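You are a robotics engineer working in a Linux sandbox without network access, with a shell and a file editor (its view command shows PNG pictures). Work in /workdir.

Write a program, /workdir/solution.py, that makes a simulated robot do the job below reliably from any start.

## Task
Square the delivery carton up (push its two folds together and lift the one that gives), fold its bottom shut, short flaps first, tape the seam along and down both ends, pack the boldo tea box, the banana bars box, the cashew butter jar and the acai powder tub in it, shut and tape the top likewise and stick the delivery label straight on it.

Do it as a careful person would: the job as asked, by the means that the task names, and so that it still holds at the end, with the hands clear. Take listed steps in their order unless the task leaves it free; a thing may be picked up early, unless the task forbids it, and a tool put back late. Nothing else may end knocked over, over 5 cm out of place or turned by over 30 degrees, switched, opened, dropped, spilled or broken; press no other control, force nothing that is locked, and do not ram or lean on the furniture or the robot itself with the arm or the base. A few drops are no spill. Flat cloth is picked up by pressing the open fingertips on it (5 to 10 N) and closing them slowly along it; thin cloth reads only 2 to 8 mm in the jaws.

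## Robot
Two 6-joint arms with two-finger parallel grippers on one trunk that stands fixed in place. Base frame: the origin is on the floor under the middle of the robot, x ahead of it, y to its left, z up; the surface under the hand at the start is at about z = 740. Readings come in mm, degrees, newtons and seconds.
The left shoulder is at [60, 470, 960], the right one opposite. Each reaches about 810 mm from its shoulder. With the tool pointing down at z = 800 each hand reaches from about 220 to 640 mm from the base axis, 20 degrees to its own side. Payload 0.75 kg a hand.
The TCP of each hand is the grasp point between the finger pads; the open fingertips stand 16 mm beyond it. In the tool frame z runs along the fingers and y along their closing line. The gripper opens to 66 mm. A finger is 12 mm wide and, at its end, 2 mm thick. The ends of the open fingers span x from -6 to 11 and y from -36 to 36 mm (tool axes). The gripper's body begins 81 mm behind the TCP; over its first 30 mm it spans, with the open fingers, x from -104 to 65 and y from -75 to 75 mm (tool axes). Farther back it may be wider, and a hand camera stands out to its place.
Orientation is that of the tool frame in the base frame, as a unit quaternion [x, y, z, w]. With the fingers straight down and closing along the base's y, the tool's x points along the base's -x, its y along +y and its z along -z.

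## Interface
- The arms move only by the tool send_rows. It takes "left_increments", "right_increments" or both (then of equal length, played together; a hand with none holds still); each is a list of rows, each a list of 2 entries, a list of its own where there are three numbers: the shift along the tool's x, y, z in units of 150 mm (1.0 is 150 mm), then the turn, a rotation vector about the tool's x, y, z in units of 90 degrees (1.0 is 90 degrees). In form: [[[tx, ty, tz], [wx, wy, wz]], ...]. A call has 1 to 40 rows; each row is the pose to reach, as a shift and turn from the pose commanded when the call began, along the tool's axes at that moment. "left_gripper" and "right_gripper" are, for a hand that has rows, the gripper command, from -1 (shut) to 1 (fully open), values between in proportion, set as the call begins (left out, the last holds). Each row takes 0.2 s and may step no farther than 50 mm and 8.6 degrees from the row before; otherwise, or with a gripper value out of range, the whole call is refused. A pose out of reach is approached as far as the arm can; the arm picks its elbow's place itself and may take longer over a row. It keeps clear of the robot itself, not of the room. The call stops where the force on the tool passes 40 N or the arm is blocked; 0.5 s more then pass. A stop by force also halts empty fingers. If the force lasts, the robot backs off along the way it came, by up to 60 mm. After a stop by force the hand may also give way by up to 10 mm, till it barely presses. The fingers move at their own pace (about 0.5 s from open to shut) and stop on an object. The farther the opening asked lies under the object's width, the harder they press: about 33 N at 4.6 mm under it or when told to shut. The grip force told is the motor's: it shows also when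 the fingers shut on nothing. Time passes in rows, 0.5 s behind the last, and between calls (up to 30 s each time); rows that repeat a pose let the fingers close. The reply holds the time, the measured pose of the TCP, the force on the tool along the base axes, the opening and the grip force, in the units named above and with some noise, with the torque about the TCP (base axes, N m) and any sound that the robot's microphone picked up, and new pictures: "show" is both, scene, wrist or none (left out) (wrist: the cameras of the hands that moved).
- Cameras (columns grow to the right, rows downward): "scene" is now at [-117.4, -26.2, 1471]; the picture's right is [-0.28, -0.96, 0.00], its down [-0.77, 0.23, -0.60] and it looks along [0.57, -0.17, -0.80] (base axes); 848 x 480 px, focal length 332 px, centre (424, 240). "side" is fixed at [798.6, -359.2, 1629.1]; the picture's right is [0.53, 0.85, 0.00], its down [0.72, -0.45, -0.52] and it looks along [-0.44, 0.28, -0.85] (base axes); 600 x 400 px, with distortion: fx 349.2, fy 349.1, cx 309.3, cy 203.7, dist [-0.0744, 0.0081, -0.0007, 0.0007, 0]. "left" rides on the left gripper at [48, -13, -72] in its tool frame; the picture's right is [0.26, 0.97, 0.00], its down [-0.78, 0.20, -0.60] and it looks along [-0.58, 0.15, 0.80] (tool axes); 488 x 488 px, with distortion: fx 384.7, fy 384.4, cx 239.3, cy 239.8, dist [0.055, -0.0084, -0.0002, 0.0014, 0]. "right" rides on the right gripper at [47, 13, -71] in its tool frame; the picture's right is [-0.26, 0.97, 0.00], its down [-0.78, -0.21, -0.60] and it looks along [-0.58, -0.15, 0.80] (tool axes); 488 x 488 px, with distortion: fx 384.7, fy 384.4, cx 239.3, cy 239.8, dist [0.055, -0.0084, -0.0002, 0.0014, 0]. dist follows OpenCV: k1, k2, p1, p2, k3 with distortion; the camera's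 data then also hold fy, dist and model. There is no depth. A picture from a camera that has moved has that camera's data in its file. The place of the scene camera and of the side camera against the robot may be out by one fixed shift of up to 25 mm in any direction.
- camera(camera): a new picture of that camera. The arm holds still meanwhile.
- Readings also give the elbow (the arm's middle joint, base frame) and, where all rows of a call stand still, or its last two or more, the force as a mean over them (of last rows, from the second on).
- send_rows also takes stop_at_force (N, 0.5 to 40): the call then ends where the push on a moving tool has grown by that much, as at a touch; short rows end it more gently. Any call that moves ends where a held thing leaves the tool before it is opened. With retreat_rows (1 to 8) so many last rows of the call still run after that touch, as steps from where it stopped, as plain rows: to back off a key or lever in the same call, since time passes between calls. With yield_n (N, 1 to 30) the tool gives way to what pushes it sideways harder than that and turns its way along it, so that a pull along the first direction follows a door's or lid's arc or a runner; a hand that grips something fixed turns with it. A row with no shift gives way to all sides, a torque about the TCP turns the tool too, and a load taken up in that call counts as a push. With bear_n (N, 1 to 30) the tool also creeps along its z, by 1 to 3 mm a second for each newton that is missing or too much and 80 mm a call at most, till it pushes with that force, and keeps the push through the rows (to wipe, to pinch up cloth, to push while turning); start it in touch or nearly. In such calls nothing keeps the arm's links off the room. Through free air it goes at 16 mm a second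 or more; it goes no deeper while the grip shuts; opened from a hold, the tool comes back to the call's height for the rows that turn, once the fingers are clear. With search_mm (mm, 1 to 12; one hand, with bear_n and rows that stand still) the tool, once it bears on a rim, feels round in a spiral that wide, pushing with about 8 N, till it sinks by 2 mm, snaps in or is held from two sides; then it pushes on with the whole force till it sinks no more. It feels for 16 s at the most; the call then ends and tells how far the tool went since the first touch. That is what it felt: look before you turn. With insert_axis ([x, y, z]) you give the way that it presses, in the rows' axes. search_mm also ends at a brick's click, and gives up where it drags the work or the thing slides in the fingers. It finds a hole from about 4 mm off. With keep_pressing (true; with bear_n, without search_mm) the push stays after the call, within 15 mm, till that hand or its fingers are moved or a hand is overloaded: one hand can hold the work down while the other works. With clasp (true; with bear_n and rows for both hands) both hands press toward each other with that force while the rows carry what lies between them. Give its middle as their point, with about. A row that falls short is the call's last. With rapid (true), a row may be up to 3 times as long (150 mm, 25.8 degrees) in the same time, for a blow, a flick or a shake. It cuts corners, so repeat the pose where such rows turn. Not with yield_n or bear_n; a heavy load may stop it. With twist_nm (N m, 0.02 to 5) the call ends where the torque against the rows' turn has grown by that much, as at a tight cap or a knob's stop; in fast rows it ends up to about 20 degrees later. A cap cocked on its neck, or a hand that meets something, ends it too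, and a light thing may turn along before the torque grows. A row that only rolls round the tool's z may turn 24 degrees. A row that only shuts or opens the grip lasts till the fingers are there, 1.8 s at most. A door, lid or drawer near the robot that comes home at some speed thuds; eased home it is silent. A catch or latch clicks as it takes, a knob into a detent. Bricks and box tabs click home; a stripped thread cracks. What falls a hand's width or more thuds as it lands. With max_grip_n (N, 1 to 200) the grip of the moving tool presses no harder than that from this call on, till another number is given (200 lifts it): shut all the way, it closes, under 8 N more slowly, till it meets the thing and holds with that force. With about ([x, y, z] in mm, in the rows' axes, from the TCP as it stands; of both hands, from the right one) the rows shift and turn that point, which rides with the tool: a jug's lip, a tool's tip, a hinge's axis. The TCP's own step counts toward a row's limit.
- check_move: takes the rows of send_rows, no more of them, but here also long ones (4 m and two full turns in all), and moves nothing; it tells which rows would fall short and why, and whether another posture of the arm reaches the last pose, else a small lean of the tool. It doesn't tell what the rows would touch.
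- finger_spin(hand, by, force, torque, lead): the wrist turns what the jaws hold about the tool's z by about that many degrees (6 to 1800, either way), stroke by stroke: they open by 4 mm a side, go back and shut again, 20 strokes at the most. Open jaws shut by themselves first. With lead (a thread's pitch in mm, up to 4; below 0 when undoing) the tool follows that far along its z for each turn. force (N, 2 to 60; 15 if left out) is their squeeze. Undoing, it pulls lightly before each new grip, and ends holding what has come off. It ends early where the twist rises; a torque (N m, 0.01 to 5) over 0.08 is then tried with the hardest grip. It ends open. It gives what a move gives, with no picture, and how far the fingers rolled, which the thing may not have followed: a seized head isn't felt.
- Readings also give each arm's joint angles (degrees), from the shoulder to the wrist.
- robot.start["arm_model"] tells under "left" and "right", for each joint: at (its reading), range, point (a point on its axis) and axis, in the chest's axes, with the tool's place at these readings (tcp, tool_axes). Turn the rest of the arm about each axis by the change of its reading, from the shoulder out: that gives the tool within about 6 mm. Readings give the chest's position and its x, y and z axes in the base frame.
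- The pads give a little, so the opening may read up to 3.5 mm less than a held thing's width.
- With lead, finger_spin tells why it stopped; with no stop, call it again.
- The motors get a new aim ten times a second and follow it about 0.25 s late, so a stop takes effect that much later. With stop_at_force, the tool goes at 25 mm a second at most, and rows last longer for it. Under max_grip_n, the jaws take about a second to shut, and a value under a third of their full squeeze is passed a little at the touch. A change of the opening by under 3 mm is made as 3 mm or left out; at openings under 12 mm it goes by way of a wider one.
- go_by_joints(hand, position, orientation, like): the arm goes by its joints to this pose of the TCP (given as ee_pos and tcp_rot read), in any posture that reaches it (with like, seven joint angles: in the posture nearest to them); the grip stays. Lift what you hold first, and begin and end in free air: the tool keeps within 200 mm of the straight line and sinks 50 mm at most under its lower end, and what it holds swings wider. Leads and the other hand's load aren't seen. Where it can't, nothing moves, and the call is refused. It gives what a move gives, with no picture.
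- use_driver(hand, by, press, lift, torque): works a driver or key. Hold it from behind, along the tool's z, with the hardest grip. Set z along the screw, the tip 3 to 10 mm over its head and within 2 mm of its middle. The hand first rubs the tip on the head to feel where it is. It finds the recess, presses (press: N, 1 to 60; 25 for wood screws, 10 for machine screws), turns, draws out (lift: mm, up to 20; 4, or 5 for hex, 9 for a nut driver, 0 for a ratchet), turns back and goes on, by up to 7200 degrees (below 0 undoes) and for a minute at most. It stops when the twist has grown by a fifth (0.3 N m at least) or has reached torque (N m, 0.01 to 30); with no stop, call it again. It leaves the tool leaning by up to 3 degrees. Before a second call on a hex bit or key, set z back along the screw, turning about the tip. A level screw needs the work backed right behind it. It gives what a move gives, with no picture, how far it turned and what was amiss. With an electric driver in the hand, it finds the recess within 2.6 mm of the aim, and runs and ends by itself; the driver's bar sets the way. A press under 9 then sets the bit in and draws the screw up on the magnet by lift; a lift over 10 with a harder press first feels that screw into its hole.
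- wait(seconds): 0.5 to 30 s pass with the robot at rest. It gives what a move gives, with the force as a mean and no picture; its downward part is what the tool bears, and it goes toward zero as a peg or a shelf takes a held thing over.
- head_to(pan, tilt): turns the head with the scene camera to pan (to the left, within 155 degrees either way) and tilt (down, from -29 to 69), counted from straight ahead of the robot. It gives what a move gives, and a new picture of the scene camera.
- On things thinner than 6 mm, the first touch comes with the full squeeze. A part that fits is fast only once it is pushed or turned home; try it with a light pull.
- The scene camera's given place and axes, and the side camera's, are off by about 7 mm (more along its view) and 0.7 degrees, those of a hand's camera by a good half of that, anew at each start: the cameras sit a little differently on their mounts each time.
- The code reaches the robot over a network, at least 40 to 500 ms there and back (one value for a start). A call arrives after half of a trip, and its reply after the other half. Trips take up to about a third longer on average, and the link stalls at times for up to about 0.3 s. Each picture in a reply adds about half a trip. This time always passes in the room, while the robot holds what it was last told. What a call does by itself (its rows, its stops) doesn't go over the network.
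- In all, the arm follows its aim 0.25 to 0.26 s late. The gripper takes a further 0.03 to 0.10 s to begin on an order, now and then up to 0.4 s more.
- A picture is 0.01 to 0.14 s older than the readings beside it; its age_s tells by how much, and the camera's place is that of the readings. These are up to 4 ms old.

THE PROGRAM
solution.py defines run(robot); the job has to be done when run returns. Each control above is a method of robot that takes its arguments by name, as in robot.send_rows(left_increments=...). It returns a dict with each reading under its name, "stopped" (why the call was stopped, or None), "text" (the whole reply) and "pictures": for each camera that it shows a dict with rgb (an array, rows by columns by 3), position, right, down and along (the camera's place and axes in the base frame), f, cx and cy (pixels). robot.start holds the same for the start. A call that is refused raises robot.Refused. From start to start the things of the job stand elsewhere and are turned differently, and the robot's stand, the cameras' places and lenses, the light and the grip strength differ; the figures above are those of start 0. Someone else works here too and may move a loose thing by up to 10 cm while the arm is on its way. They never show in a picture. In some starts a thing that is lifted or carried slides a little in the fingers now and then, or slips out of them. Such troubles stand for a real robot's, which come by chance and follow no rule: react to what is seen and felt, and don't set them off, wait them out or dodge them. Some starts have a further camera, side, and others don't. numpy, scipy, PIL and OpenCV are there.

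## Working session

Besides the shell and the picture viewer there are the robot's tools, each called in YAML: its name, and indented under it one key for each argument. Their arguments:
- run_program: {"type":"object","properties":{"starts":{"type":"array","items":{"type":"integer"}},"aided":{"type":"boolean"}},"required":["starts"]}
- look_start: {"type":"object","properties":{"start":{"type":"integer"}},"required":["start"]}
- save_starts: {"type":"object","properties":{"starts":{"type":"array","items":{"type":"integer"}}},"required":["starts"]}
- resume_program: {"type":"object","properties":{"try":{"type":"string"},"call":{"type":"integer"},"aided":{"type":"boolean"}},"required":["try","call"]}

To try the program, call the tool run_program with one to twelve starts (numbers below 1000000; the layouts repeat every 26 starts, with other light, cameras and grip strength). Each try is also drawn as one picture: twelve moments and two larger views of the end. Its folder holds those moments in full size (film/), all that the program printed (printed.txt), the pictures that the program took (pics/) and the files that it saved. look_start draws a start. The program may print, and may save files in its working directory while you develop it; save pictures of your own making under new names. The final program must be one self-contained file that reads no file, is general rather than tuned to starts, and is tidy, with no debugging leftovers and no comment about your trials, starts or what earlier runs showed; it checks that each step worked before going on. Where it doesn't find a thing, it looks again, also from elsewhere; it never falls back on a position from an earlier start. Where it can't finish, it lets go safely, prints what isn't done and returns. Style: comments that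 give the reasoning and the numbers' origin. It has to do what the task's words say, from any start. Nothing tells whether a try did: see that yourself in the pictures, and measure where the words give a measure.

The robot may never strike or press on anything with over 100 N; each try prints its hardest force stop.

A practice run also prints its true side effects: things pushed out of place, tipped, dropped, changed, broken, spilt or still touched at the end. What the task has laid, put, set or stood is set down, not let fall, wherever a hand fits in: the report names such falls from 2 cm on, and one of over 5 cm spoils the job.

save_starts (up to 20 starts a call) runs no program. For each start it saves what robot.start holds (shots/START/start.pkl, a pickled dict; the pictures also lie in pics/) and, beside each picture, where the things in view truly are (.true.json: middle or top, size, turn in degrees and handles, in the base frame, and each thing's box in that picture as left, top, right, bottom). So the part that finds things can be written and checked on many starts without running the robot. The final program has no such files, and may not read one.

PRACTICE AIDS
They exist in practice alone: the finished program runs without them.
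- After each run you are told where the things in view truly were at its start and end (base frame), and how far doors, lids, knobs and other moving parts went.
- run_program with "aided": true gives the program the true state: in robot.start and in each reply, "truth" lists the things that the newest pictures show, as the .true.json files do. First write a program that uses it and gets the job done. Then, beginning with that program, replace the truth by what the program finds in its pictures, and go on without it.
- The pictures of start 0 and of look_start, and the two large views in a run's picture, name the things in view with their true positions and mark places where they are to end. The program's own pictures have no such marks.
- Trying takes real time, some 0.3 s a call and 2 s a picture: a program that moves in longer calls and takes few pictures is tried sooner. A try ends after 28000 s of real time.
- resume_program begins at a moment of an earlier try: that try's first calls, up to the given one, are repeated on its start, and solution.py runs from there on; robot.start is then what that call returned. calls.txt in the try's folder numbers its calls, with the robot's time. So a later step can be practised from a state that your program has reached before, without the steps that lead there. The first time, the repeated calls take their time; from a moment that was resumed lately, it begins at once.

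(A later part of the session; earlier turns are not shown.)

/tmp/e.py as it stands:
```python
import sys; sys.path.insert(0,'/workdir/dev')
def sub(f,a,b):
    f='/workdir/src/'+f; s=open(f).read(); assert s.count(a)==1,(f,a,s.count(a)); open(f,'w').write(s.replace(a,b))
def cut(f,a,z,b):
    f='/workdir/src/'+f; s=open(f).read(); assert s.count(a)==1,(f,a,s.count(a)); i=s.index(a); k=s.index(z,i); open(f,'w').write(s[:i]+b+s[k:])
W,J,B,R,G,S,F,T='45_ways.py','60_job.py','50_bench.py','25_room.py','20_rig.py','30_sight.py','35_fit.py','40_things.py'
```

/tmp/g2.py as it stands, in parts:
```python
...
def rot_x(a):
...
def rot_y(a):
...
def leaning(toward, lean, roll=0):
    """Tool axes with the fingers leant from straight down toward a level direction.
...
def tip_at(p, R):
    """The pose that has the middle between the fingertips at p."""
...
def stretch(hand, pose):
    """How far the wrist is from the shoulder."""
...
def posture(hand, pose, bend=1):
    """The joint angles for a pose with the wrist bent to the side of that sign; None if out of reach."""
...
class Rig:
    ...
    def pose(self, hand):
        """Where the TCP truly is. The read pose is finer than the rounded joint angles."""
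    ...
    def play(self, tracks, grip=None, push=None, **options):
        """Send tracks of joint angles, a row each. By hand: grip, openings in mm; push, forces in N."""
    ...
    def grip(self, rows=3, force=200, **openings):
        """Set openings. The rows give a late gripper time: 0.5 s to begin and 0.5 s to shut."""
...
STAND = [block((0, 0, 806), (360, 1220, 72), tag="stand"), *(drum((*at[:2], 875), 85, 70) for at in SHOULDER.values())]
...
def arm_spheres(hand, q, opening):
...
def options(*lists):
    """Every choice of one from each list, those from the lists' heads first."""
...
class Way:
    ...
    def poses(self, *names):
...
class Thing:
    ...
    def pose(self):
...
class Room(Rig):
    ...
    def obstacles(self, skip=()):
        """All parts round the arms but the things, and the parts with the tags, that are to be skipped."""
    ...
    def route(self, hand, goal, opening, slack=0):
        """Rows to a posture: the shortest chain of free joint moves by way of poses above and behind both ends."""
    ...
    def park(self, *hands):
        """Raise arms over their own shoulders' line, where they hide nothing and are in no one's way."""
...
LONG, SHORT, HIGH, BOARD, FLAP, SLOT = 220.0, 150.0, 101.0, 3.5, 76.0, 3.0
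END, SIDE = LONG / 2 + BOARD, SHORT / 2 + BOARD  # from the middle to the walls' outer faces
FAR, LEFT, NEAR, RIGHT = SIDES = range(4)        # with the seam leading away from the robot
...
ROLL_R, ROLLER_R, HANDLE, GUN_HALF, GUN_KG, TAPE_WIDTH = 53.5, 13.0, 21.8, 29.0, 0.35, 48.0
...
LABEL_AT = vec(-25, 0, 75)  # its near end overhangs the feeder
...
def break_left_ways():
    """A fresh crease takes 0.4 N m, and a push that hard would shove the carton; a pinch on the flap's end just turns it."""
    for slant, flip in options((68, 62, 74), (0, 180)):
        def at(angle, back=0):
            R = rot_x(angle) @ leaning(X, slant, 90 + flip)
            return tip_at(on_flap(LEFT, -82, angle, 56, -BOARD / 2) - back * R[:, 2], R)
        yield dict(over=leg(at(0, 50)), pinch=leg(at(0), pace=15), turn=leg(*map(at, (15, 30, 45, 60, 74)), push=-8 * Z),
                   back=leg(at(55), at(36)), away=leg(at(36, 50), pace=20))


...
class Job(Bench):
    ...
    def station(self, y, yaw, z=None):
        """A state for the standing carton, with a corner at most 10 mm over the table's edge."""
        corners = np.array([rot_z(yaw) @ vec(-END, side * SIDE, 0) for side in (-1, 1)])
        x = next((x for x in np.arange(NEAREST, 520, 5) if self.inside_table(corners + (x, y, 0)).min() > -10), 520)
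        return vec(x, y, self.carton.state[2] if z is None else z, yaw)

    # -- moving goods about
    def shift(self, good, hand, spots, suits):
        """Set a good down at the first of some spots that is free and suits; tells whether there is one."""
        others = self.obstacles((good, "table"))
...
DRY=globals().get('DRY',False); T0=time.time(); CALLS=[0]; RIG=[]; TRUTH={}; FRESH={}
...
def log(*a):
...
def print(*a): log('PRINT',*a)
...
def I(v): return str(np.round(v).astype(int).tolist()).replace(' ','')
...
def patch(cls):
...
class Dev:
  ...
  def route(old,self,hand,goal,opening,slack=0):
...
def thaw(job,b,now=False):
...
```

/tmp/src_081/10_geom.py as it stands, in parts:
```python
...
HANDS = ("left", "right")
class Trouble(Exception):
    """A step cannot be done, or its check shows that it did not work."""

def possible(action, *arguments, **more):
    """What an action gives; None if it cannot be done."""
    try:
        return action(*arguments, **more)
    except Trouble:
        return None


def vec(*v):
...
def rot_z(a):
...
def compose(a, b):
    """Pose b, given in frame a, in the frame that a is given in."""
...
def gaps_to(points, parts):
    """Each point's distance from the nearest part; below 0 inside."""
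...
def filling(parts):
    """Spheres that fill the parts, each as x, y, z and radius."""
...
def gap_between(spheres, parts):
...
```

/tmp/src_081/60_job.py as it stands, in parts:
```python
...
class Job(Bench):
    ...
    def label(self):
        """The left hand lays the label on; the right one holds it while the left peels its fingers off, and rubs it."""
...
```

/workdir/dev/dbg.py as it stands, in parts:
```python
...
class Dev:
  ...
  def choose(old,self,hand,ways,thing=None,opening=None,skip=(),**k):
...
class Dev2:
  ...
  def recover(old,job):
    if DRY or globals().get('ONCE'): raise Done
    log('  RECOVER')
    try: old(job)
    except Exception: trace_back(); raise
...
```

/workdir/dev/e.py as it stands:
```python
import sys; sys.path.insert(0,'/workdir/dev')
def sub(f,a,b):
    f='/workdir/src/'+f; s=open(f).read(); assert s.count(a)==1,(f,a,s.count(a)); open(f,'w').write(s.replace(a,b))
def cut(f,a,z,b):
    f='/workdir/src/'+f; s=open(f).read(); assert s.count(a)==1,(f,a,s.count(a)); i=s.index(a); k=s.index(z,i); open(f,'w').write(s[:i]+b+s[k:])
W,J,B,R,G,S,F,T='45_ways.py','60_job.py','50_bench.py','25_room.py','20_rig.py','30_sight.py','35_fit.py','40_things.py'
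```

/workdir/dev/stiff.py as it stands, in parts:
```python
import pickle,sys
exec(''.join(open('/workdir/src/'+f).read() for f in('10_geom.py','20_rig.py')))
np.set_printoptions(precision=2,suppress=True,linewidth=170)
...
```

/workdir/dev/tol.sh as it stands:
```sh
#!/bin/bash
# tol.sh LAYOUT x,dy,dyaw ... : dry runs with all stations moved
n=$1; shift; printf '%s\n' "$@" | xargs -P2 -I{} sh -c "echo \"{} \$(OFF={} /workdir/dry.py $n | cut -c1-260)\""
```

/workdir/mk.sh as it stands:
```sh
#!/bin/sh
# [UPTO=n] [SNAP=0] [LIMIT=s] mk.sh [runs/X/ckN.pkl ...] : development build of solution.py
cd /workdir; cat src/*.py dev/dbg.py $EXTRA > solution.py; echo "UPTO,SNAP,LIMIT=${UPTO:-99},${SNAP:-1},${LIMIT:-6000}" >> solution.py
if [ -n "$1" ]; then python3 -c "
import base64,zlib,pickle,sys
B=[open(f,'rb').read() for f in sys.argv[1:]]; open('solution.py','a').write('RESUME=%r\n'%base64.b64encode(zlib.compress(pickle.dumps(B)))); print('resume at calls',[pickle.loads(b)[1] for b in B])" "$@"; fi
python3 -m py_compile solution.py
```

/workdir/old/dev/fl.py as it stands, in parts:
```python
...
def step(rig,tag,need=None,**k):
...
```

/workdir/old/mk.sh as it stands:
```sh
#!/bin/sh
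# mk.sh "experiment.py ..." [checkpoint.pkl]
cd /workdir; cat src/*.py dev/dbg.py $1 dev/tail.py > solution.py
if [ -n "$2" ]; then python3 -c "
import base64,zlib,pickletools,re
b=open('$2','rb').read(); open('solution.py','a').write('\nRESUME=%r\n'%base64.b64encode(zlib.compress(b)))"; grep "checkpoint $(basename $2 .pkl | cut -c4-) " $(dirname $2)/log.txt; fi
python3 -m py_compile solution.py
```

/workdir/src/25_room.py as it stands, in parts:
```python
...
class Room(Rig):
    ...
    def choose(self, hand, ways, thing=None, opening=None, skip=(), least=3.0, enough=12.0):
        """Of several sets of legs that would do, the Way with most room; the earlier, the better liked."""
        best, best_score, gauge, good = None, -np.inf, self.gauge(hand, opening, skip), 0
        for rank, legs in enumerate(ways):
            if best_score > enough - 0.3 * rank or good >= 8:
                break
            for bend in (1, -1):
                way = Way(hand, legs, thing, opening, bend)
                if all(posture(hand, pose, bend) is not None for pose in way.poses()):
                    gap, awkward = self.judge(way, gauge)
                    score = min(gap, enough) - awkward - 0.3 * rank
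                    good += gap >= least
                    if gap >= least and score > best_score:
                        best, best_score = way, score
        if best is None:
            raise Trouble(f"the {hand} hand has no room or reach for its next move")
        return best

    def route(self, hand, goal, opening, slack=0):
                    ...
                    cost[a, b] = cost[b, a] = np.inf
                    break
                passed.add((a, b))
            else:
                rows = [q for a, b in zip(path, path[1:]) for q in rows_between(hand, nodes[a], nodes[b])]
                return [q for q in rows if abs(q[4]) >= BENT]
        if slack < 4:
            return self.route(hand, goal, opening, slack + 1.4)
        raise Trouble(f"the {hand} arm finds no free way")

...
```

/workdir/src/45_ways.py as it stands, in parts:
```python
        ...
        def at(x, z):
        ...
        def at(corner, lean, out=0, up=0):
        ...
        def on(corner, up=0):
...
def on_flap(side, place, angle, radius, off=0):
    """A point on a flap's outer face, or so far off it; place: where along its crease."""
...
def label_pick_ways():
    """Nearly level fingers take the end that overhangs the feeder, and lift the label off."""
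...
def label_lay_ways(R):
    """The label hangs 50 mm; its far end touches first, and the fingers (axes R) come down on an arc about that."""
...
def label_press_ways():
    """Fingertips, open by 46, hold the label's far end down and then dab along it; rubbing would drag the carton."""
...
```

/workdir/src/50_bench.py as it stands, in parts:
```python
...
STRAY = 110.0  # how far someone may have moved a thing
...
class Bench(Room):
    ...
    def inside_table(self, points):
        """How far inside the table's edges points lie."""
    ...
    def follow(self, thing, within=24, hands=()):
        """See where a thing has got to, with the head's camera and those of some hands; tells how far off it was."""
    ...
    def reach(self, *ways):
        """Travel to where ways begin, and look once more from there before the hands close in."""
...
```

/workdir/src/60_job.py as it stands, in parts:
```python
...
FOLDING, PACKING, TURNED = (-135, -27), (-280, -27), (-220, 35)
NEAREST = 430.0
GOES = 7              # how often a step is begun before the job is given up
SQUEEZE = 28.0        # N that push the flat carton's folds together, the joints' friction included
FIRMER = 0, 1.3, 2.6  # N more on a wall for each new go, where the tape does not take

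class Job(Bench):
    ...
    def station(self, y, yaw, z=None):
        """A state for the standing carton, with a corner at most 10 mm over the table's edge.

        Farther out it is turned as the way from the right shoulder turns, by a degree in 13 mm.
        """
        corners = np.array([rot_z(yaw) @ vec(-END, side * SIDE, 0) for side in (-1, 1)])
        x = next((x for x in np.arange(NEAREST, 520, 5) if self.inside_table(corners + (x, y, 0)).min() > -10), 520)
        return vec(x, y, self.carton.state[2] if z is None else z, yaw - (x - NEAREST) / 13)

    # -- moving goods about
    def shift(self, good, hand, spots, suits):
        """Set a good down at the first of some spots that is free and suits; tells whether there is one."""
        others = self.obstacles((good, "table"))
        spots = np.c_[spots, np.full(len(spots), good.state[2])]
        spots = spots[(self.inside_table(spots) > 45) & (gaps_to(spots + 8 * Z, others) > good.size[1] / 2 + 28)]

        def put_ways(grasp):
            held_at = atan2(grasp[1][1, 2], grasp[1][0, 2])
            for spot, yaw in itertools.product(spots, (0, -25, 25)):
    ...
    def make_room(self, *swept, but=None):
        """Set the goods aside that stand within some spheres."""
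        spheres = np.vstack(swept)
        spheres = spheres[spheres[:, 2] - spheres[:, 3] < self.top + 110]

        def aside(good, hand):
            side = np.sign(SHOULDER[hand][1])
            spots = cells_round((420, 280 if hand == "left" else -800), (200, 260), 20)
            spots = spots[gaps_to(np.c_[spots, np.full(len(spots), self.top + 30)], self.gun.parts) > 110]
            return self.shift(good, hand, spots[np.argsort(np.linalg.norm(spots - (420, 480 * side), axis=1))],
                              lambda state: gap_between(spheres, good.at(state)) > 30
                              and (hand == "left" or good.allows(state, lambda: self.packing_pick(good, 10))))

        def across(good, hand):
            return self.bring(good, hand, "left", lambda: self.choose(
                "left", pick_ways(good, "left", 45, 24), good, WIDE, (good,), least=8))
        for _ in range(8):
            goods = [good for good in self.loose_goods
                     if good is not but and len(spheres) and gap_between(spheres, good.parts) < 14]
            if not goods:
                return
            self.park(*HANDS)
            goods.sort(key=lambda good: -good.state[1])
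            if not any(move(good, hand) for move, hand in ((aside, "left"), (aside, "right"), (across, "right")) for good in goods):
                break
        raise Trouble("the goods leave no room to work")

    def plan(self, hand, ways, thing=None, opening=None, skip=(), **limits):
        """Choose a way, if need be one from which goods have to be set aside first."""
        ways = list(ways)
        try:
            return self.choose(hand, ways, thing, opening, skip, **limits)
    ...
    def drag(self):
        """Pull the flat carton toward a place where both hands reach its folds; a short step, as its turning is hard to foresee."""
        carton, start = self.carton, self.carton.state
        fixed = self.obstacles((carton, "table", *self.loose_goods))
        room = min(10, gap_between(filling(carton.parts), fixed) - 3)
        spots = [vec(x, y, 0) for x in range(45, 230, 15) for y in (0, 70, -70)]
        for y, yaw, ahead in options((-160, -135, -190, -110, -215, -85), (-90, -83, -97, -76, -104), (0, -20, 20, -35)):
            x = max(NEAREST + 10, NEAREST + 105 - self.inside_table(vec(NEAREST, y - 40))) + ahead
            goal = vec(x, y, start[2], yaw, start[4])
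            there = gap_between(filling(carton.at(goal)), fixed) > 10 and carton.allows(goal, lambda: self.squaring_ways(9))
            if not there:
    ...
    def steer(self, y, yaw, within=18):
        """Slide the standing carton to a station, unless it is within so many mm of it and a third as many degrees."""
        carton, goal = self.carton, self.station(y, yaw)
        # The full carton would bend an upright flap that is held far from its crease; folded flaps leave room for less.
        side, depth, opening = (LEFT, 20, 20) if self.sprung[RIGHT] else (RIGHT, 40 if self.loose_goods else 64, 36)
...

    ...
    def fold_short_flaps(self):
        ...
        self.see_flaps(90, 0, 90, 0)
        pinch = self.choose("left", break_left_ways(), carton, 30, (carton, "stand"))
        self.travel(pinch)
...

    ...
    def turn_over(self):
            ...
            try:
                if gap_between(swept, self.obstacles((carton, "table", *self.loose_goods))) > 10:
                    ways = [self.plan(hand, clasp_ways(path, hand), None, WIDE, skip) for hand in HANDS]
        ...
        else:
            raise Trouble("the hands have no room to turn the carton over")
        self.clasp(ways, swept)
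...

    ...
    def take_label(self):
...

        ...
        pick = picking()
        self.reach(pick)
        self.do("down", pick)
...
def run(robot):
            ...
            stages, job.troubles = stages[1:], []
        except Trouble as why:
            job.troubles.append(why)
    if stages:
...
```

```bash
sleep 150; cat /tmp/tol.txt | cut -c1-220 | tail -22; cd /workdir; cat src/40_things.py
```

```text
  WHY left ['over', 'lay', 'peel', 'away'] 1 reachable of 1 [0.]
    [ over[34] lay[31,31,21,10,0] peel[10,32] away[44]
    {'label feeder': 0}
END #396 t917 real 32
0,18,0 7: == 5 turn the carton over #163 t388 real 15 shifts 3 |   EXC sol.Trouble: the hands have no room to turn the carton over < turn_over:2364 < go:2614
END #163 t388 real 15
0,-18,0 7: == 12 stick the label on #380 t883 real 30 shifts 7 | END #411 t944 real 32
0,0,6 7: == 12 stick the label on #366 t853 real 28 shifts 7 | END #409 t950 real 31
0,0,-6 7: == 12 stick the label on #371 t861 real 28 shifts 7 |   EXC sol.Trouble: the left hand has no room or reach for its next move < choose:633 < choose:2560 < picking:2413 < take_label:2419 < stick_label:2431 < go:
  WHY left ['over', 'lay', 'peel', 'away'] 1 reachable of 1 [-4.]
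    [ over[32] lay[29,29,19,6,-4] peel[5,28] away[43]
    {'label feeder': -4}
END #386 t897 real 30
-18,0,0 7: == 12 stick the label on #381 t885 real 29 shifts 7 | END #422 t975 real 32
8,12,3 7: == 5 turn the carton over #163 t389 real 15 shifts 3 |   EXC sol.Trouble: the hands have no room to turn the carton over < turn_over:2364 < go:2614
END #163 t389 real 16
0,0,0 22: == 12 stick the label on #365 t848 real 30 shifts 6 | END #394 t906 real 32
18,0,0 22: == 12 stick the label on #365 t851 real 32 shifts 6 | END #394 t910 real 33
0,-18,0 22: == 12 stick the label on #367 t851 real 29 shifts 6 | END #396 t910 real 30
0,18,0 22: == 12 stick the label on #366 t852 real 31 shifts 6 | END #395 t911 real 32
0,0,6 22: == 12 stick the label on #358 t832 real 27 shifts 6 | END #387 t891 real 28
0,0,-6 22: == 12 stick the label on #364 t840 real 27 shifts 6 | END #393 t899 real 29
# ---------------------------------------------------------------- the things
# All measures are taken from pictures. The carton's creases lie on the inner
# faces, and the short flaps hinge one board lower so that the long ones close over them.
LONG, SHORT, HIGH, BOARD, FLAP, SLOT = 220.0, 150.0, 101.0, 3.5, 76.0, 3.0
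END, SIDE = LONG / 2 + BOARD, SHORT / 2 + BOARD  # from the middle to the walls' outer faces
FAR, LEFT, NEAR, RIGHT = SIDES = range(4)        # with the seam leading away from the robot
FLAT = 2.0                                       # the walls' angle as it is delivered


def carton_parts(flaps, other, corner):
    """Four walls, one end's four flaps (tagged by side) and the other end's, each folded in by its angle.

    Axes: along the seam, across it, and out of the first end, from the carton's middle.
    """
    walls, ends = [], ([], [])
    slant = rot_z(corner) @ X * SHORT / 2
    for side, at, yaw in zip(SIDES, (X * LONG / 2, slant, -X * LONG / 2, -slant), (corner - 90, 90, corner + 90, -90)):
        wide, high = (LONG, HIGH) if side in (LEFT, RIGHT) else (SHORT, HIGH - 2 * BOARD)
        wall = rot_z(yaw)
        walls.append(block(at + wall @ X * BOARD / 2, (high, wide, BOARD), "card", wall @ rot_y(90)))
        for parts, end, angle, tag in zip(ends, (wall, wall @ rot_x(180)), (flaps[side], other), (side, None)):
            flap = end @ rot_y(-angle)
            parts.append(block(at + end @ Z * high / 2 + flap @ vec(BOARD, 0, FLAP) / 2,
                               (FLAP, wide - 2 * SLOT, BOARD), "card", flap @ rot_y(90), tag))
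    return walls + ends[0] + ends[1]


def lying_middle(corner):
    return Z * BOARD + vec(cos(corner), 0, sin(corner)) * SHORT / 2, rot_x(90)


def lying_carton(corner):
    """From the middle of the wall that it lies on; x to that wall's right end, y away from the bottom flaps."""
    return placed(carton_parts((0, 0, 0, 0), 0, corner), lying_middle(corner))


def standing_carton(far, left, near, right, below):
    """From the middle between the upper long flaps' creases; x along the seam."""
    return placed(carton_parts((far, left, near, right), below, 90), (-Z * HIGH / 2, np.eye(3)))


# The tape gun's axes: from the handle toward the nose, toward the blade's side,
# and up the roll's axis. The origin is where the hand grips, on the handle next
# to the roll, so that the weight has little lever.
ROLL, ROLLER, BLADE, GUN_MIDDLE = vec(80.5, 27, 1), vec(185.5, -31.5, 1), vec(176, -1, 1), vec(65, 18, 0)
ROLL_R, ROLLER_R, HANDLE, GUN_HALF, GUN_KG, TAPE_WIDTH = 53.5, 13.0, 21.8, 29.0, 0.35, 48.0


def gun_shape(over=0):
    """Over: 180 where it lies wrong side up, its side plate hiding all but a piece of the roll's rim."""
    handle = block((-44, 0, 0), (130, HANDLE, 28), "green")
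    if over:
        return [handle, drum(rot_x(over) @ ROLL, ROLL_R, TAPE_WIDTH), block((68, -9, 27), (135, 62, 3)),
                block((80, -72, 24), (6, 6, 0.2), "yellow")]
    return [handle, drum(ROLL, ROLL_R, TAPE_WIDTH, "orange"), drum(ROLL + Z * TAPE_WIDTH / 2, 37.5, 1, "green"),
            drum(ROLLER, 12, 52), block(BLADE - 3 * X, (6, 6, 56))]


LABEL = vec(114, 76, 0.2)
LABEL_AT = vec(-25, 0, 75)  # its near end overhangs the feeder


def label_shape():
    return [block((0, 0, 0), LABEL, "white")]


def hanging_label_shape():
    """Held by its near end, it droops by 30 degrees."""
    return [block((0, 0, -24), LABEL - 14 * X, "white", rot_y(30))]


def feeder_shape():
    return [block((0, 0, 37), (116, 120, 74), "black"), *placed(label_shape(), (LABEL_AT, np.eye(3)))]


def leaflet_shape():
    """A board that leans back by 30 degrees, known by its largest drawing."""
    return placed([block((152, 0, -2), (303, 420, 4), "white"), block((61, -100, 0), (34, 99, 0.2), "print")],
                  (5 * Z, rot_y(-60)))


def table_shape(depth):
    """From the middle of its far edge."""
    return [block((-depth / 2, 0, -14), (depth, 1300, 28))]


class Good(Thing):
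    """A box, or a pot with a lid of that radius, from the middle of its foot. Squeeze: the N that hold it and leave it whole."""

    def __init__(self, name, size, colour, squeeze, lid=None):
        self.size, self.squeeze, self.round = vec(*size), squeeze, lid is not None
        _, wide, high = size
        self.opening, self.depth = min(WIDE, wide + 18), min(28, high - 18)
        parts = [block((0, 0, high / 2), size, colour)]
        if lid:
            parts = [drum((0, 0, high - 6.5), lid, 13, colour), drum((0, 0, high / 2 - 9), wide / 2 - 1, high - 18)]
        super().__init__(name, lambda: parts, (0, 1) if lid else (-90, 90))
```

```bash
cd /workdir/dev && python3 - <<'EOF'
from e import *
sub('10_geom.py','''

def possible(''','''

class Cramped(Trouble):
    """An arm has no room or no reach for a step."""


def possible(''')
sub(R,'''raise Trouble(f"the {hand} hand has no room or reach for its next move")''','''raise Cramped(f"the {hand} hand has no room or reach for its next move")''')
sub(R,'''raise Trouble(f"the {hand} arm finds no free way")''','''raise Cramped(f"the {hand} arm finds no free way")''')
sub(J,'''raise Trouble("the hands have no room to turn the carton over")''','''raise Cramped("the hands have no room to turn the carton over")''')
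sub(J,'''raise Trouble("the goods leave no room to work")''','''raise Cramped("the goods leave no room to work")''')
sub(J,'''NEAREST = 430.0
GOES = 7              # how often a step is begun before the job is given up
''','''NEAREST = 430.0
ASIDE = 0, 0, -30, -60, 25, -90, 50  # how far from there it is stood after the hands have so often found no room
GOES = len(ASIDE)     # how often a step is begun before the job is given up
''')
cut(J,'''        """A state for the standing carton, with a corner at most 10 mm''','''
    # -- moving goods about''','''        """A state for the standing carton, with no corner over 10 mm past the table's edge or within a hand's half width of the feeder.

        Farther out it is turned as the way from the right shoulder turns, by a degree in 13 mm.
        """
        corners = np.array([rot_z(yaw) @ vec(end * END, side * SIDE, self.top) for end in (-1, 1) for side in (-1, 1)])
        for y in y - np.arange(0, 50, 10):
            x = next((x for x in np.arange(NEAREST, 520, 5) if self.inside_table(corners + (x, y, 0)).min() > -10), 520)
            if gaps_to(corners + (x, y, 0), self.feeder.parts).min() > 60:
                break
        return vec(x, y, self.carton.state[2] if z is None else z, yaw - (x - NEAREST) / 13)
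''')
sub(J,'''        carton, goal = self.carton, self.station(y, yaw)
        # The full''','''        carton, cramped = self.carton, sum(isinstance(why, Cramped) for why in self.troubles)
        goal, within = self.station(y + ASIDE[cramped], yaw), 12 if cramped else within
        if gap_between(filling(carton.at(np.r_[goal, carton.state[4:]])), self.fixtures()) < 20:
            goal = self.station(y, yaw)
        # The full''')
sub(J,'''        fixed = self.obstacles((carton, "table", *self.loose_goods))
''','''        fixed = self.fixtures()
''')
sub(J,'''self.obstacles((carton, "table", *self.loose_goods))) > 10:''','''self.fixtures()) > 10:''')
sub(J,'''    # -- moving goods about
''','''    def fixtures(self):
        """The parts that are to stay where they are."""
        return self.obstacles((self.carton, "table", *self.loose_goods))

    # -- moving goods about
''')
cut(J,'''        self.park(*HANDS)
        self.follow(self.feeder, STRAY)''','''        self.reach(pick)''','''        self.park(*HANDS)
        self.follow(self.feeder, STRAY)
        self.steer(*FOLDING, 60)
        label.state = np.r_[compose(self.feeder.pose, (LABEL_AT, np.eye(3)))[0], self.feeder.state[3]]
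        self.follow(label, 50)
        pick = self.choose("left", label_pick_ways(), label, 24, (self.feeder,))
        # It cannot be put back, so both hands must have room to stick it on.
        self.choose("left", label_lay_ways(pick.legs["down"].poses[0][1]), carton, 0, (carton,))
        self.choose("right", label_press_ways(), carton, 46, (carton, "left"))
''')
EOF
cd .. && sed -i "s/if DRY or globals().get('ONCE'): raise Done/if DRY and not os.environ.get('REC') or globals().get('ONCE'): raise Done/" dev/dbg.py && sed -i "s/shifts {sum(\"SHIFT\" in l for l in T)}/shifts {sum(\"SHIFT\" in l for l in T)} exc {sum(\"EXC\" in l for l in T)}/" dry.py && ./mk.sh && REC=1 dev/tol.sh 7 0,0,0 18,0,0 0,18,0 0,-18,0 0,0,6 0,0,-6 -18,0,0 8,12,3 10,40,0 | cut -c1-220
```

```text
0,0,0 7: == 12 stick the label on #375 t876 real 30 shifts 7 exc 0 | END #406 t939 real 32
18,0,0 7: == 12 stick the label on #380 t881 real 31 shifts 7 exc 0 | END #411 t942 real 32
0,18,0 7: == 12 stick the label on #375 t875 real 29 shifts 7 exc 0 | END #406 t937 real 30
0,-18,0 7: == 12 stick the label on #448 t1040 real 35 shifts 7 exc 4 | END #478 t1105 real 36
0,0,-6 7: == 12 stick the label on #373 t864 real 28 shifts 7 exc 3 | END #415 t953 real 31
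0,0,6 7: == 12 stick the label on #509 t1178 real 39 shifts 7 exc 8 | END #540 t1241 real 40
-18,0,0 7: == 12 stick the label on #380 t891 real 30 shifts 7 exc 0 | END #410 t958 real 31
8,12,3 7: == 12 stick the label on #378 t875 real 30 shifts 7 exc 0 | END #408 t940 real 31
10,40,0 7: == 12 stick the label on #376 t876 real 29 shifts 7 exc 3 | END #420 t970 real 32
```

```bash
cd /tmp/dry; for d in 70,-18,0 70,0,6 70,0,-6; do echo $d; grep -A3 "EXC" $d/log.txt | cut -c1-250 | head -9; done
```

```text
70,-18,0
  EXC sol.Cramped: the left hand has no room or reach for its next move < choose:637 < choose:2570 < fold_short_flaps:2161 < shut:2175 < go:2624
  WHY left ['over', 'pinch', 'turn', 'back', 'away'] 0 reachable of 6 []
    ['[-94,44,-61]', '[-95,41,-63]', '[-87,49,-84]', '[-84,57,-102]', '[-84,64,-118]', ('turn', 583), ('turn', 597), '[-85,68,-129]', '[-84,60,-109]', '[-83,63,-105]']
    ['[86,-44,119]', '[85,-41,117]', '[93,-49,96]', '[96,-57,78]', '[96,-64,62]', ('turn', 583), ('turn', 597), '[95,-68,51]', '[96,-60,71]', '[97,-63,75]']
--
  EXC sol.Cramped: the left hand has no room or reach for its next move < choose:637 < choose:2570 < fold_short_flaps:2161 < shut:2175 < go:2624
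  WHY left ['over', 'pinch', 'turn', 'back', 'away'] 0 reachable of 6 []
    ['[-94,44,-61]', '[-95,41,-63]', '[-87,49,-84]', '[-84,57,-102]', '[-84,64,-118]', ('turn', 583), ('turn', 597), '[-85,68,-129]', '[-84,60,-109]', '[-83,63,-105]']
    ['[86,-44,119]', '[85,-41,117]', '[93,-49,96]', '[96,-57,78]', '[96,-64,62]', ('turn', 583), ('turn', 597), '[95,-68,51]', '[96,-60,71]', '[97,-63,75]']
70,0,6
  EXC sol.Cramped: the left hand has no room or reach for its next move < choose:637 < choose:2570 < fold_short_flaps:2161 < shut:2175 < go:2624
  WHY left ['over', 'pinch', 'turn', 'back', 'away'] 0 reachable of 6 []
    ['[-80,53,-75]', '[-81,49,-77]', '[-77,57,-95]', '[-76,65,-112]', '[-78,72,-128]', ('turn', 591), ('turn', 603), ('back', 586), '[-77,68,-118]', '[-76,72,-116]']
    ['[100,-53,105]', '[99,-49,103]', '[103,-57,85]', '[104,-65,68]', '[102,-72,52]', ('turn', 591), ('turn', 603), ('back', 586), '[103,-68,62]', '[104,-72,64]']
--
  EXC sol.Cramped: the left hand has no room or reach for its next move < choose:637 < choose:2570 < fold_short_flaps:2161 < shut:2175 < go:2624
  WHY left ['over', 'pinch', 'turn', 'back', 'away'] 0 reachable of 6 []
    ['[-80,53,-75]', '[-81,49,-77]', '[-77,57,-95]', '[-76,65,-112]', '[-78,72,-128]', ('turn', 591), ('turn', 603), ('back', 586), '[-77,68,-118]', '[-76,72,-116]']
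    ['[100,-53,105]', '[99,-49,103]', '[103,-57,85]', '[104,-65,68]', '[102,-72,52]', ('turn', 591), ('turn', 603), ('back', 586), '[103,-68,62]', '[104,-72,64]']
70,0,-6
  EXC sol.Cramped: the left hand has no room or reach for its next move < choose:637 < choose:2570 < take_label:2428 < stick_label:2441 < go:2624
  WHY left ['over', 'lay', 'peel', 'away'] 1 reachable of 1 [-2.]
    [ over[33] lay[30,30,20,8,-2] peel[8,30] away[44]
    {'label feeder': -2}
--
  EXC sol.Cramped: the left hand has no room or reach for its next move < choose:637 < choose:2570 < take_label:2428 < stick_label:2441 < go:2624
  WHY left ['over', 'lay', 'peel', 'away'] 1 reachable of 1 [-2.]
    [ over[33] lay[30,30,20,8,-2] peel[8,30] away[44]
    {'label feeder': -2}
```

```bash
cd /workdir/dev && cat > c8.py <<'EOF'
from tr import *
class F: start=None
def load(k):
    j=Job(F); thaw(j,pickle.load(open(f'/tmp/dry/6430,0,0/ck{k}.pkl','rb'))[2],True); j.things=[j.carton]; return j
def ways():
    for slant, flip in itertools.product((62,68,74,80), (0, 180)):
        def at(angle, back=0):
            R = rot_x(angle) @ leaning(X, slant, 90 + flip)
            return tip_at(on_flap(LEFT, -82, angle, 56, -BOARD / 2) - back * R[:, 2], R)
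        yield (slant,flip),[at(0,50),at(0),at(36,50),at(60),at(74)]
for k in(3,10):
    j=load(k); print('z',j.carton.state[2])
    for x,y,yaw in [(430,-135,-27),(467,-140,-28),(430,-165,-24)]:
        j.carton.state[[0,1,3]]=x,y,yaw; o=[]
        for n,P in ways():
            P=[compose(j.carton.pose,p) for p in P]
            Q=next((Q for b in (1,-1) for Q in [[posture('left',p,b) for p in P]] if all(q is not None for q in Q)),None)
            s=int(max(stretch('left',p) for p in P))
            if Q is None: o.append(f'{n}:{s}-'); continue
            S=np.vstack([arm_spheres('left',q,30) for q in Q])
            o.append(f'{n}:{s} slab{gap_between(S,STAND[:1]):.0f} drum{gap_between(S,STAND[1:]):.0f} tab{(S[:,2]-S[:,3]).min()-740:.0f}')
        print(x,y,yaw,*o,sep='\n   ')
EOF
python3 c8.py | paste - - - ; grep -n "^== 5" -A12 ../runs/087_start33/log.txt | cut -c1-150;  grep -n "^== 12" -A22 ../runs/087_start33/log.txt | cut -c1-150; grep -h "chose L \['pinch', 'turn'\]" ../runs/08[57]*/log.txt | awk '{print $5,$6,$7,$8}' | sort | uniq -c | sort -k2 | awk '{print $2}' | uniq -c
```

```text
z 917.0	430	   -135
   -27	   (62, 0):556 slab71 drum36 tab127	   (62, 180):556 slab71 drum36 tab127
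   (68, 0):535 slab72 drum40 tab125	   (68, 180):535 slab72 drum40 tab125	   (74, 0):514 slab68 drum43 tab122
   (74, 180):514 slab71 drum43 tab122	   (80, 0):494 slab55 drum45 tab119	   (80, 180):494 slab64 drum45 tab119
467	   -140	   -28
   (62, 0):564 slab83 drum34 tab127	   (62, 180):564 slab83 drum34 tab127	   (68, 0):543 slab77 drum38 tab125
   (68, 180):543 slab77 drum38 tab125	   (74, 0):523 slab72 drum42 tab122	   (74, 180):523 slab72 drum42 tab122
   (80, 0):504 slab66 drum44 tab119	   (80, 180):504 slab66 drum44 tab119	430
   -165	   -24	   (62, 0):600-
   (62, 180):600-	   (68, 0):578 slab69 drum30 tab125	   (68, 180):578 slab69 drum30 tab125
   (74, 0):557 slab66 drum35 tab122	   (74, 180):557 slab70 drum35 tab122	   (80, 0):537 slab51 drum38 tab119
   (80, 180):537 slab64 drum38 tab119	z 844.5	430
   -135	   -27	   (62, 0):560 slab9 drum28 tab55
   (62, 180):560 slab9 drum28 tab55	   (68, 0):540 slab4 drum31 tab52	   (68, 180):540 slab4 drum31 tab52
   (74, 0):520 slab-2 drum34 tab49	   (74, 180):520 slab-2 drum34 tab49	   (80, 0):502 slab-8 drum36 tab46
   (80, 180):502 slab-8 drum36 tab46	467	   -140
   -28	   (62, 0):568 slab11 drum26 tab55	   (62, 180):568 slab11 drum26 tab55
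   (68, 0):548 slab5 drum30 tab52	   (68, 180):548 slab5 drum30 tab52	   (74, 0):529 slab1 drum33 tab49
   (74, 180):529 slab1 drum33 tab49	   (80, 0):511 slab-2 drum35 tab46	   (80, 180):511 slab-2 drum35 tab46
430	   -165	   -24
   (62, 0):604-	   (62, 180):604-	   (68, 0):583-
   (68, 180):583-	   (74, 0):563 slab-2 drum26 tab49	   (74, 180):563 slab-2 drum26 tab49
   (80, 0):544 slab-8 drum29 tab46	   (80, 180):544 slab-8 drum29 tab46	
243:== 5 turn the carton over #290 t614 real 1300
244-    chose L ['meet', 'turn'] [26] gap 27 [43,36,109,-53,-50,-152]
245-    chose R ['meet', 'turn'] [6] gap 34 [-2,43,93,-107,-86,-136]
246-    see carton [295] 0.51 [433,-144,919,-25,90,85,90,92,0] d[0,0,0,0,0,0,0,0,0]
247-  #298 t640 meet L m[2,2,0] F[-6,10,6] o66 R m[-2,-4,-1] F[3,-2,2] o66 
248-  #310 t659 away L m[0,0,3] F[9,-10,-9] o66 R m[0,1,1] F[4,0,-8] o66 
249-    see carton [312] 0.41 [428,-221,846,34,0,-1,0,4,90] d[-2,-1,0,-1,0,-1,0,4,0]
250-== 6 pack the boldo tea box #312 t664 real 1398
251-    chose R ['pinch', 'slide'] [1] gap 62 [24,20,83,0,78,-10]
252-    see carton [316] 0.40 [428,-221,846,34,0,-3,0,3,90] d[0,0,0,0,0,-2,0,0,0]
253-  #317 t675 pinch R m[0,1,1] F[1,0,5] o36 
254-  #319 t680 slide R m[1,1,0] F[10,3,-2] o2 
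255-  #321 t683 away R m[-1,-1,-1] F[1,0,-5] o36 
480:== 12 stick the label on #613 t1179 real 2500
481-    see label feeder [615] 0.49 [623,-17,742,26] d[0,0,0,0]
482-    see label [616] 0.68 [601,-28,817,26] d[0,0,0,0]
483-    chose L ['down', 'up'] [31] gap 4 [50,59,77,11,-37,105]
484-    chose L ['lay', 'peel'] [0] gap 13 [43,51,67,99,55,-6]
485-    chose R ['press', 'hop0'] [5] gap 47 [37,43,55,0,83,65]
486-    chose L ['down', 'up'] [31] gap 4 [50,59,77,11,-37,105]
487-    chose L ['lay', 'peel'] [0] gap 13 [43,51,67,99,55,-6]
488-    chose R ['press', 'hop0'] [5] gap 47 [37,43,55,0,83,65]
489-    chose L ['down', 'up'] [31] gap 4 [50,59,77,11,-37,105]
490-    chose L ['lay', 'peel'] [0] gap 13 [43,51,67,99,55,-6]
491-    chose R ['press', 'hop0'] [5] gap 47 [37,43,55,0,83,65]
492-    see label [621, 622] 0.61 [602,-28,817,26] d[1,0,0,0]
493-  #623 t1193 over L m[-2,-2,0] F[-3,10,6] o24 
494-  #626 t1196 down L m[0,0,-2] F[-3,12,6] o24 
495-  #628 t1200 up L m[1,1,-4] F[3,-10,-8] o0 
496-    chose L ['lay', 'peel'] [0] gap 13 [43,51,67,99,55,-6]
497-    see carton [634, 635] 0.47 [435,-148,846,-28,90,88,90,85,90] d[1,0,0,0,0,0,0,-1,0]
498-  #636 t1211 over L m[-2,0,2] F[17,-4,-7] o0 
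499-  #640 t1217 lay L m[1,1,10] F[-14,5,10] o0 
500-    chose R ['press', 'hop0'] [5] gap 46 [37,43,54,0,83,65]
501-  #642 t1223 press R m[-2,-5,-4] F[-4,-11,18] o45 
502-  #644 t1228 peel L m[6,8,7] F[14,-2,-6] o14 
     23 [1]
     19 [3]
```

```bash
cd /workdir/dev && python3 - <<'EOF'
from e import *
cut(J,'''        """A state for the standing carton, with no corner over''','''
    def fixtures''','''        """A state for the standing carton, with a corner at most 10 mm over the table's edge.

        Farther out it is turned as the way from the right shoulder turns, by a degree in 13 mm.
        """
        corners = np.array([rot_z(yaw) @ vec(-END, side * SIDE, 0) for side in (-1, 1)])
        x = next((x for x in np.arange(NEAREST, 520, 5) if self.inside_table(corners + (x, y, 0)).min() > -10), 520)
        return vec(x, y, self.carton.state[2] if z is None else z, yaw - (x - NEAREST) / 13)
''')
sub(J,'''break_left_ways(), carton, 30, (carton, "stand"))''','''break_left_ways(), carton, 30, (carton,), enough=5)''')
sub(W,'''    for slant, flip in options((68, 62, 74), (0, 180)):
        def at(angle, back=0):
            R = rot_x(angle) @ leaning(X, slant, 90 + flip)
''','''    for dip, slant, flip in itertools.product((0, 5), (68, 62, 74, 80), (180, 0)):
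        def at(angle, back=0):
            R = rot_y(dip) @ rot_x(angle) @ leaning(X, slant, 90 + flip)
''')
EOF
cat shake.py g2.py once.py
```

```text
# dry runs only: someone moves the carton before the stages
class Dev3:
  @patch(Job)
  def stages(old,job):
    rng=np.random.default_rng(int(os.path.basename(os.getcwd()))+int(os.environ.get('SEED',0)))
    def wrap(k,name,stage):
        def go():
            c=job.carton
            if k in (2,3,4,5,6,10,11,12) and rng.random()<0.5:
                for _ in range(30):
                    s=c.state.copy(); s[:3]+=rot_z(rng.random()*360)@X*rng.uniform(50,90); s[3]+=rng.uniform(-10,10)
                    if gap_between(filling(c.at(s)),job.obstacles((c,'table')))>5 and job.inside_table(filling(c.at(s))).min()>-10: log('MOVED',I(s-c.state)); c.state=s; break
            stage()
        return name,go
    return [wrap(k,*s) for k,s in enumerate(old(job))]
# test of righting the gun: let it fall on purpose, then recover
class Dev3:
  @patch(Job)
  def stages(old,job):
    S=old(job); rng=np.random.default_rng(int(job.now['left_ee_pos'][0]*10))
    def drop():
        if job.troubles: return
        log('== drop #%d'%CALLS[0]); job.find(job.gun); job.take_gun()
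        for _ in range(3000):
            q=vec(rng.uniform(-25,0),rng.uniform(-10,30),rng.uniform(75,130),rng.uniform(-60,60),rng.uniform(15,110),rng.uniform(-170,170)); p,R=forward('right',q)
            if job.ease('right',q)>0 and job.gauge('right')(q)>30 and 380<(p+R@GUN_MIDDLE)[0]<620 and p[2]<1100: break
        job.travel(Stand('right',q)); log('drop from',I(p)); job.arms['right'].load=0; job.grip(right=66); job.move(dict(right=[shifted((p,R),-60*R[:,2])])); job.grip(right=0); job.arms['right'].load=GUN_KG
        raise Trouble('dropped')
    def again():
        log('== again #%d'%CALLS[0],I(job.gun.state)); job.find(job.gun)
        if len(job.troubles)==0 or job.gun.state[4]: job.right_gun()
        job.take_gun(); job.put_gun_back(); log('== OK',I(job.gun.state),I(job.gun_place))
    def safe(f):
        def g():
            try: f()
            except Exception: trace_back(); raise
        return 'x',g
    return S[:1]+[safe(drop),safe(again)]*3
GOES=3
ONCE=1
```

```bash
cd /workdir/dev && python3 - <<'EOF'
from e import *
sub(J,'''        except Trouble as why:
            job.troubles.append(why)''','''        except (Trouble, ValueError) as why:  # the latter where a picture shows too little for a fit
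            job.troubles.append(why)''')
EOF
cat > stress.py <<'EOF'
# practice of the fallbacks: pretend the hands were cramped; let the gun fall on its way
class Dev3:
  @patch(Job)
  def stages(old,job):
    rng=np.random.default_rng(int(abs(job.now['left_ee_pos'][0]*10+job.now['right_ee_pos'][1]*1000)))
    seeded=set(rng.choice([4,5,11,12],2,replace=False).tolist()); DROP[:]=[rng.uniform(.15,.85)]*(rng.random()<.5 and not DRY); log('PLAN',seeded,DROP)
    def wrap(k,name,stage):
        def go():
            if k in seeded: seeded.remove(k); job.troubles[:]=[Cramped('x')]*2; log('  EXC SEEDED',k)
            stage()
        return name,go
    return [wrap(k,*s) for k,s in enumerate(old(job))]
  @patch(Room)
  def travel(old,job,*ways):
    if DROP and ways[0].hand=='right' and job.held.get('right',[0])[0] is job.gun:
        T=job.route('right',ways[0].start,0); job.play(dict(right=T[:1+int(DROP.pop()*len(T))])); p,R=job.pose('right'); log('  EXC DROP from',I(p))
        job.arms['right'].load=0; job.grip(right=66); job.grip(right=66); job.grip(right=0); job.arms['right'].load=GUN_KG
        raise Trouble('dropped')
    return old(job,*ways)
DROP=[]
EOF
cd .. && EXTRA=dev/stress.py SNAP=0 ./mk.sh && REC=1 ./dry.py 11 14 7 10 20 3 19 0 4 22 5 9 | cut -c1-200; grep -h PLAN /tmp/dry/{11,14,7,10}/log.txt
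```

```text
11: == 12 stick the label on #359 t837 real 30 shifts 5 exc 2 | END #388 t896 real 32
14: == 12 stick the label on #374 t873 real 33 shifts 6 exc 2 | END #403 t933 real 34
7: == 12 stick the label on #382 t886 real 30 shifts 7 exc 2 | END #425 t983 real 33
10: == 12 stick the label on #362 t848 real 29 shifts 6 exc 2 | END #391 t907 real 30
20: == 12 stick the label on #357 t839 real 31 shifts 6 exc 2 | END #400 t935 real 34
3: == 12 stick the label on #365 t857 real 28 shifts 6 exc 2 | END #394 t916 real 30
19: == 12 stick the label on #343 t795 real 27 shifts 5 exc 2 | END #386 t891 real 30
0: == 12 stick the label on #345 t819 real 30 shifts 5 exc 2 | END #388 t915 real 33
4: == 12 stick the label on #406 t929 real 36 shifts 8 exc 2 | END #435 t988 real 37
22: == 12 stick the label on #375 t866 real 33 shifts 6 exc 2 | END #416 t961 real 35
5: == 12 stick the label on #357 t832 real 29 shifts 6 exc 2 | END #400 t929 real 31
9: == 12 stick the label on #369 t865 real 32 shifts 6 exc 2 | END #398 t924 real 33
PLAN {11, 12} []
PLAN {11, 4} []
PLAN {12, 5} []
PLAN {11, 12} []
```

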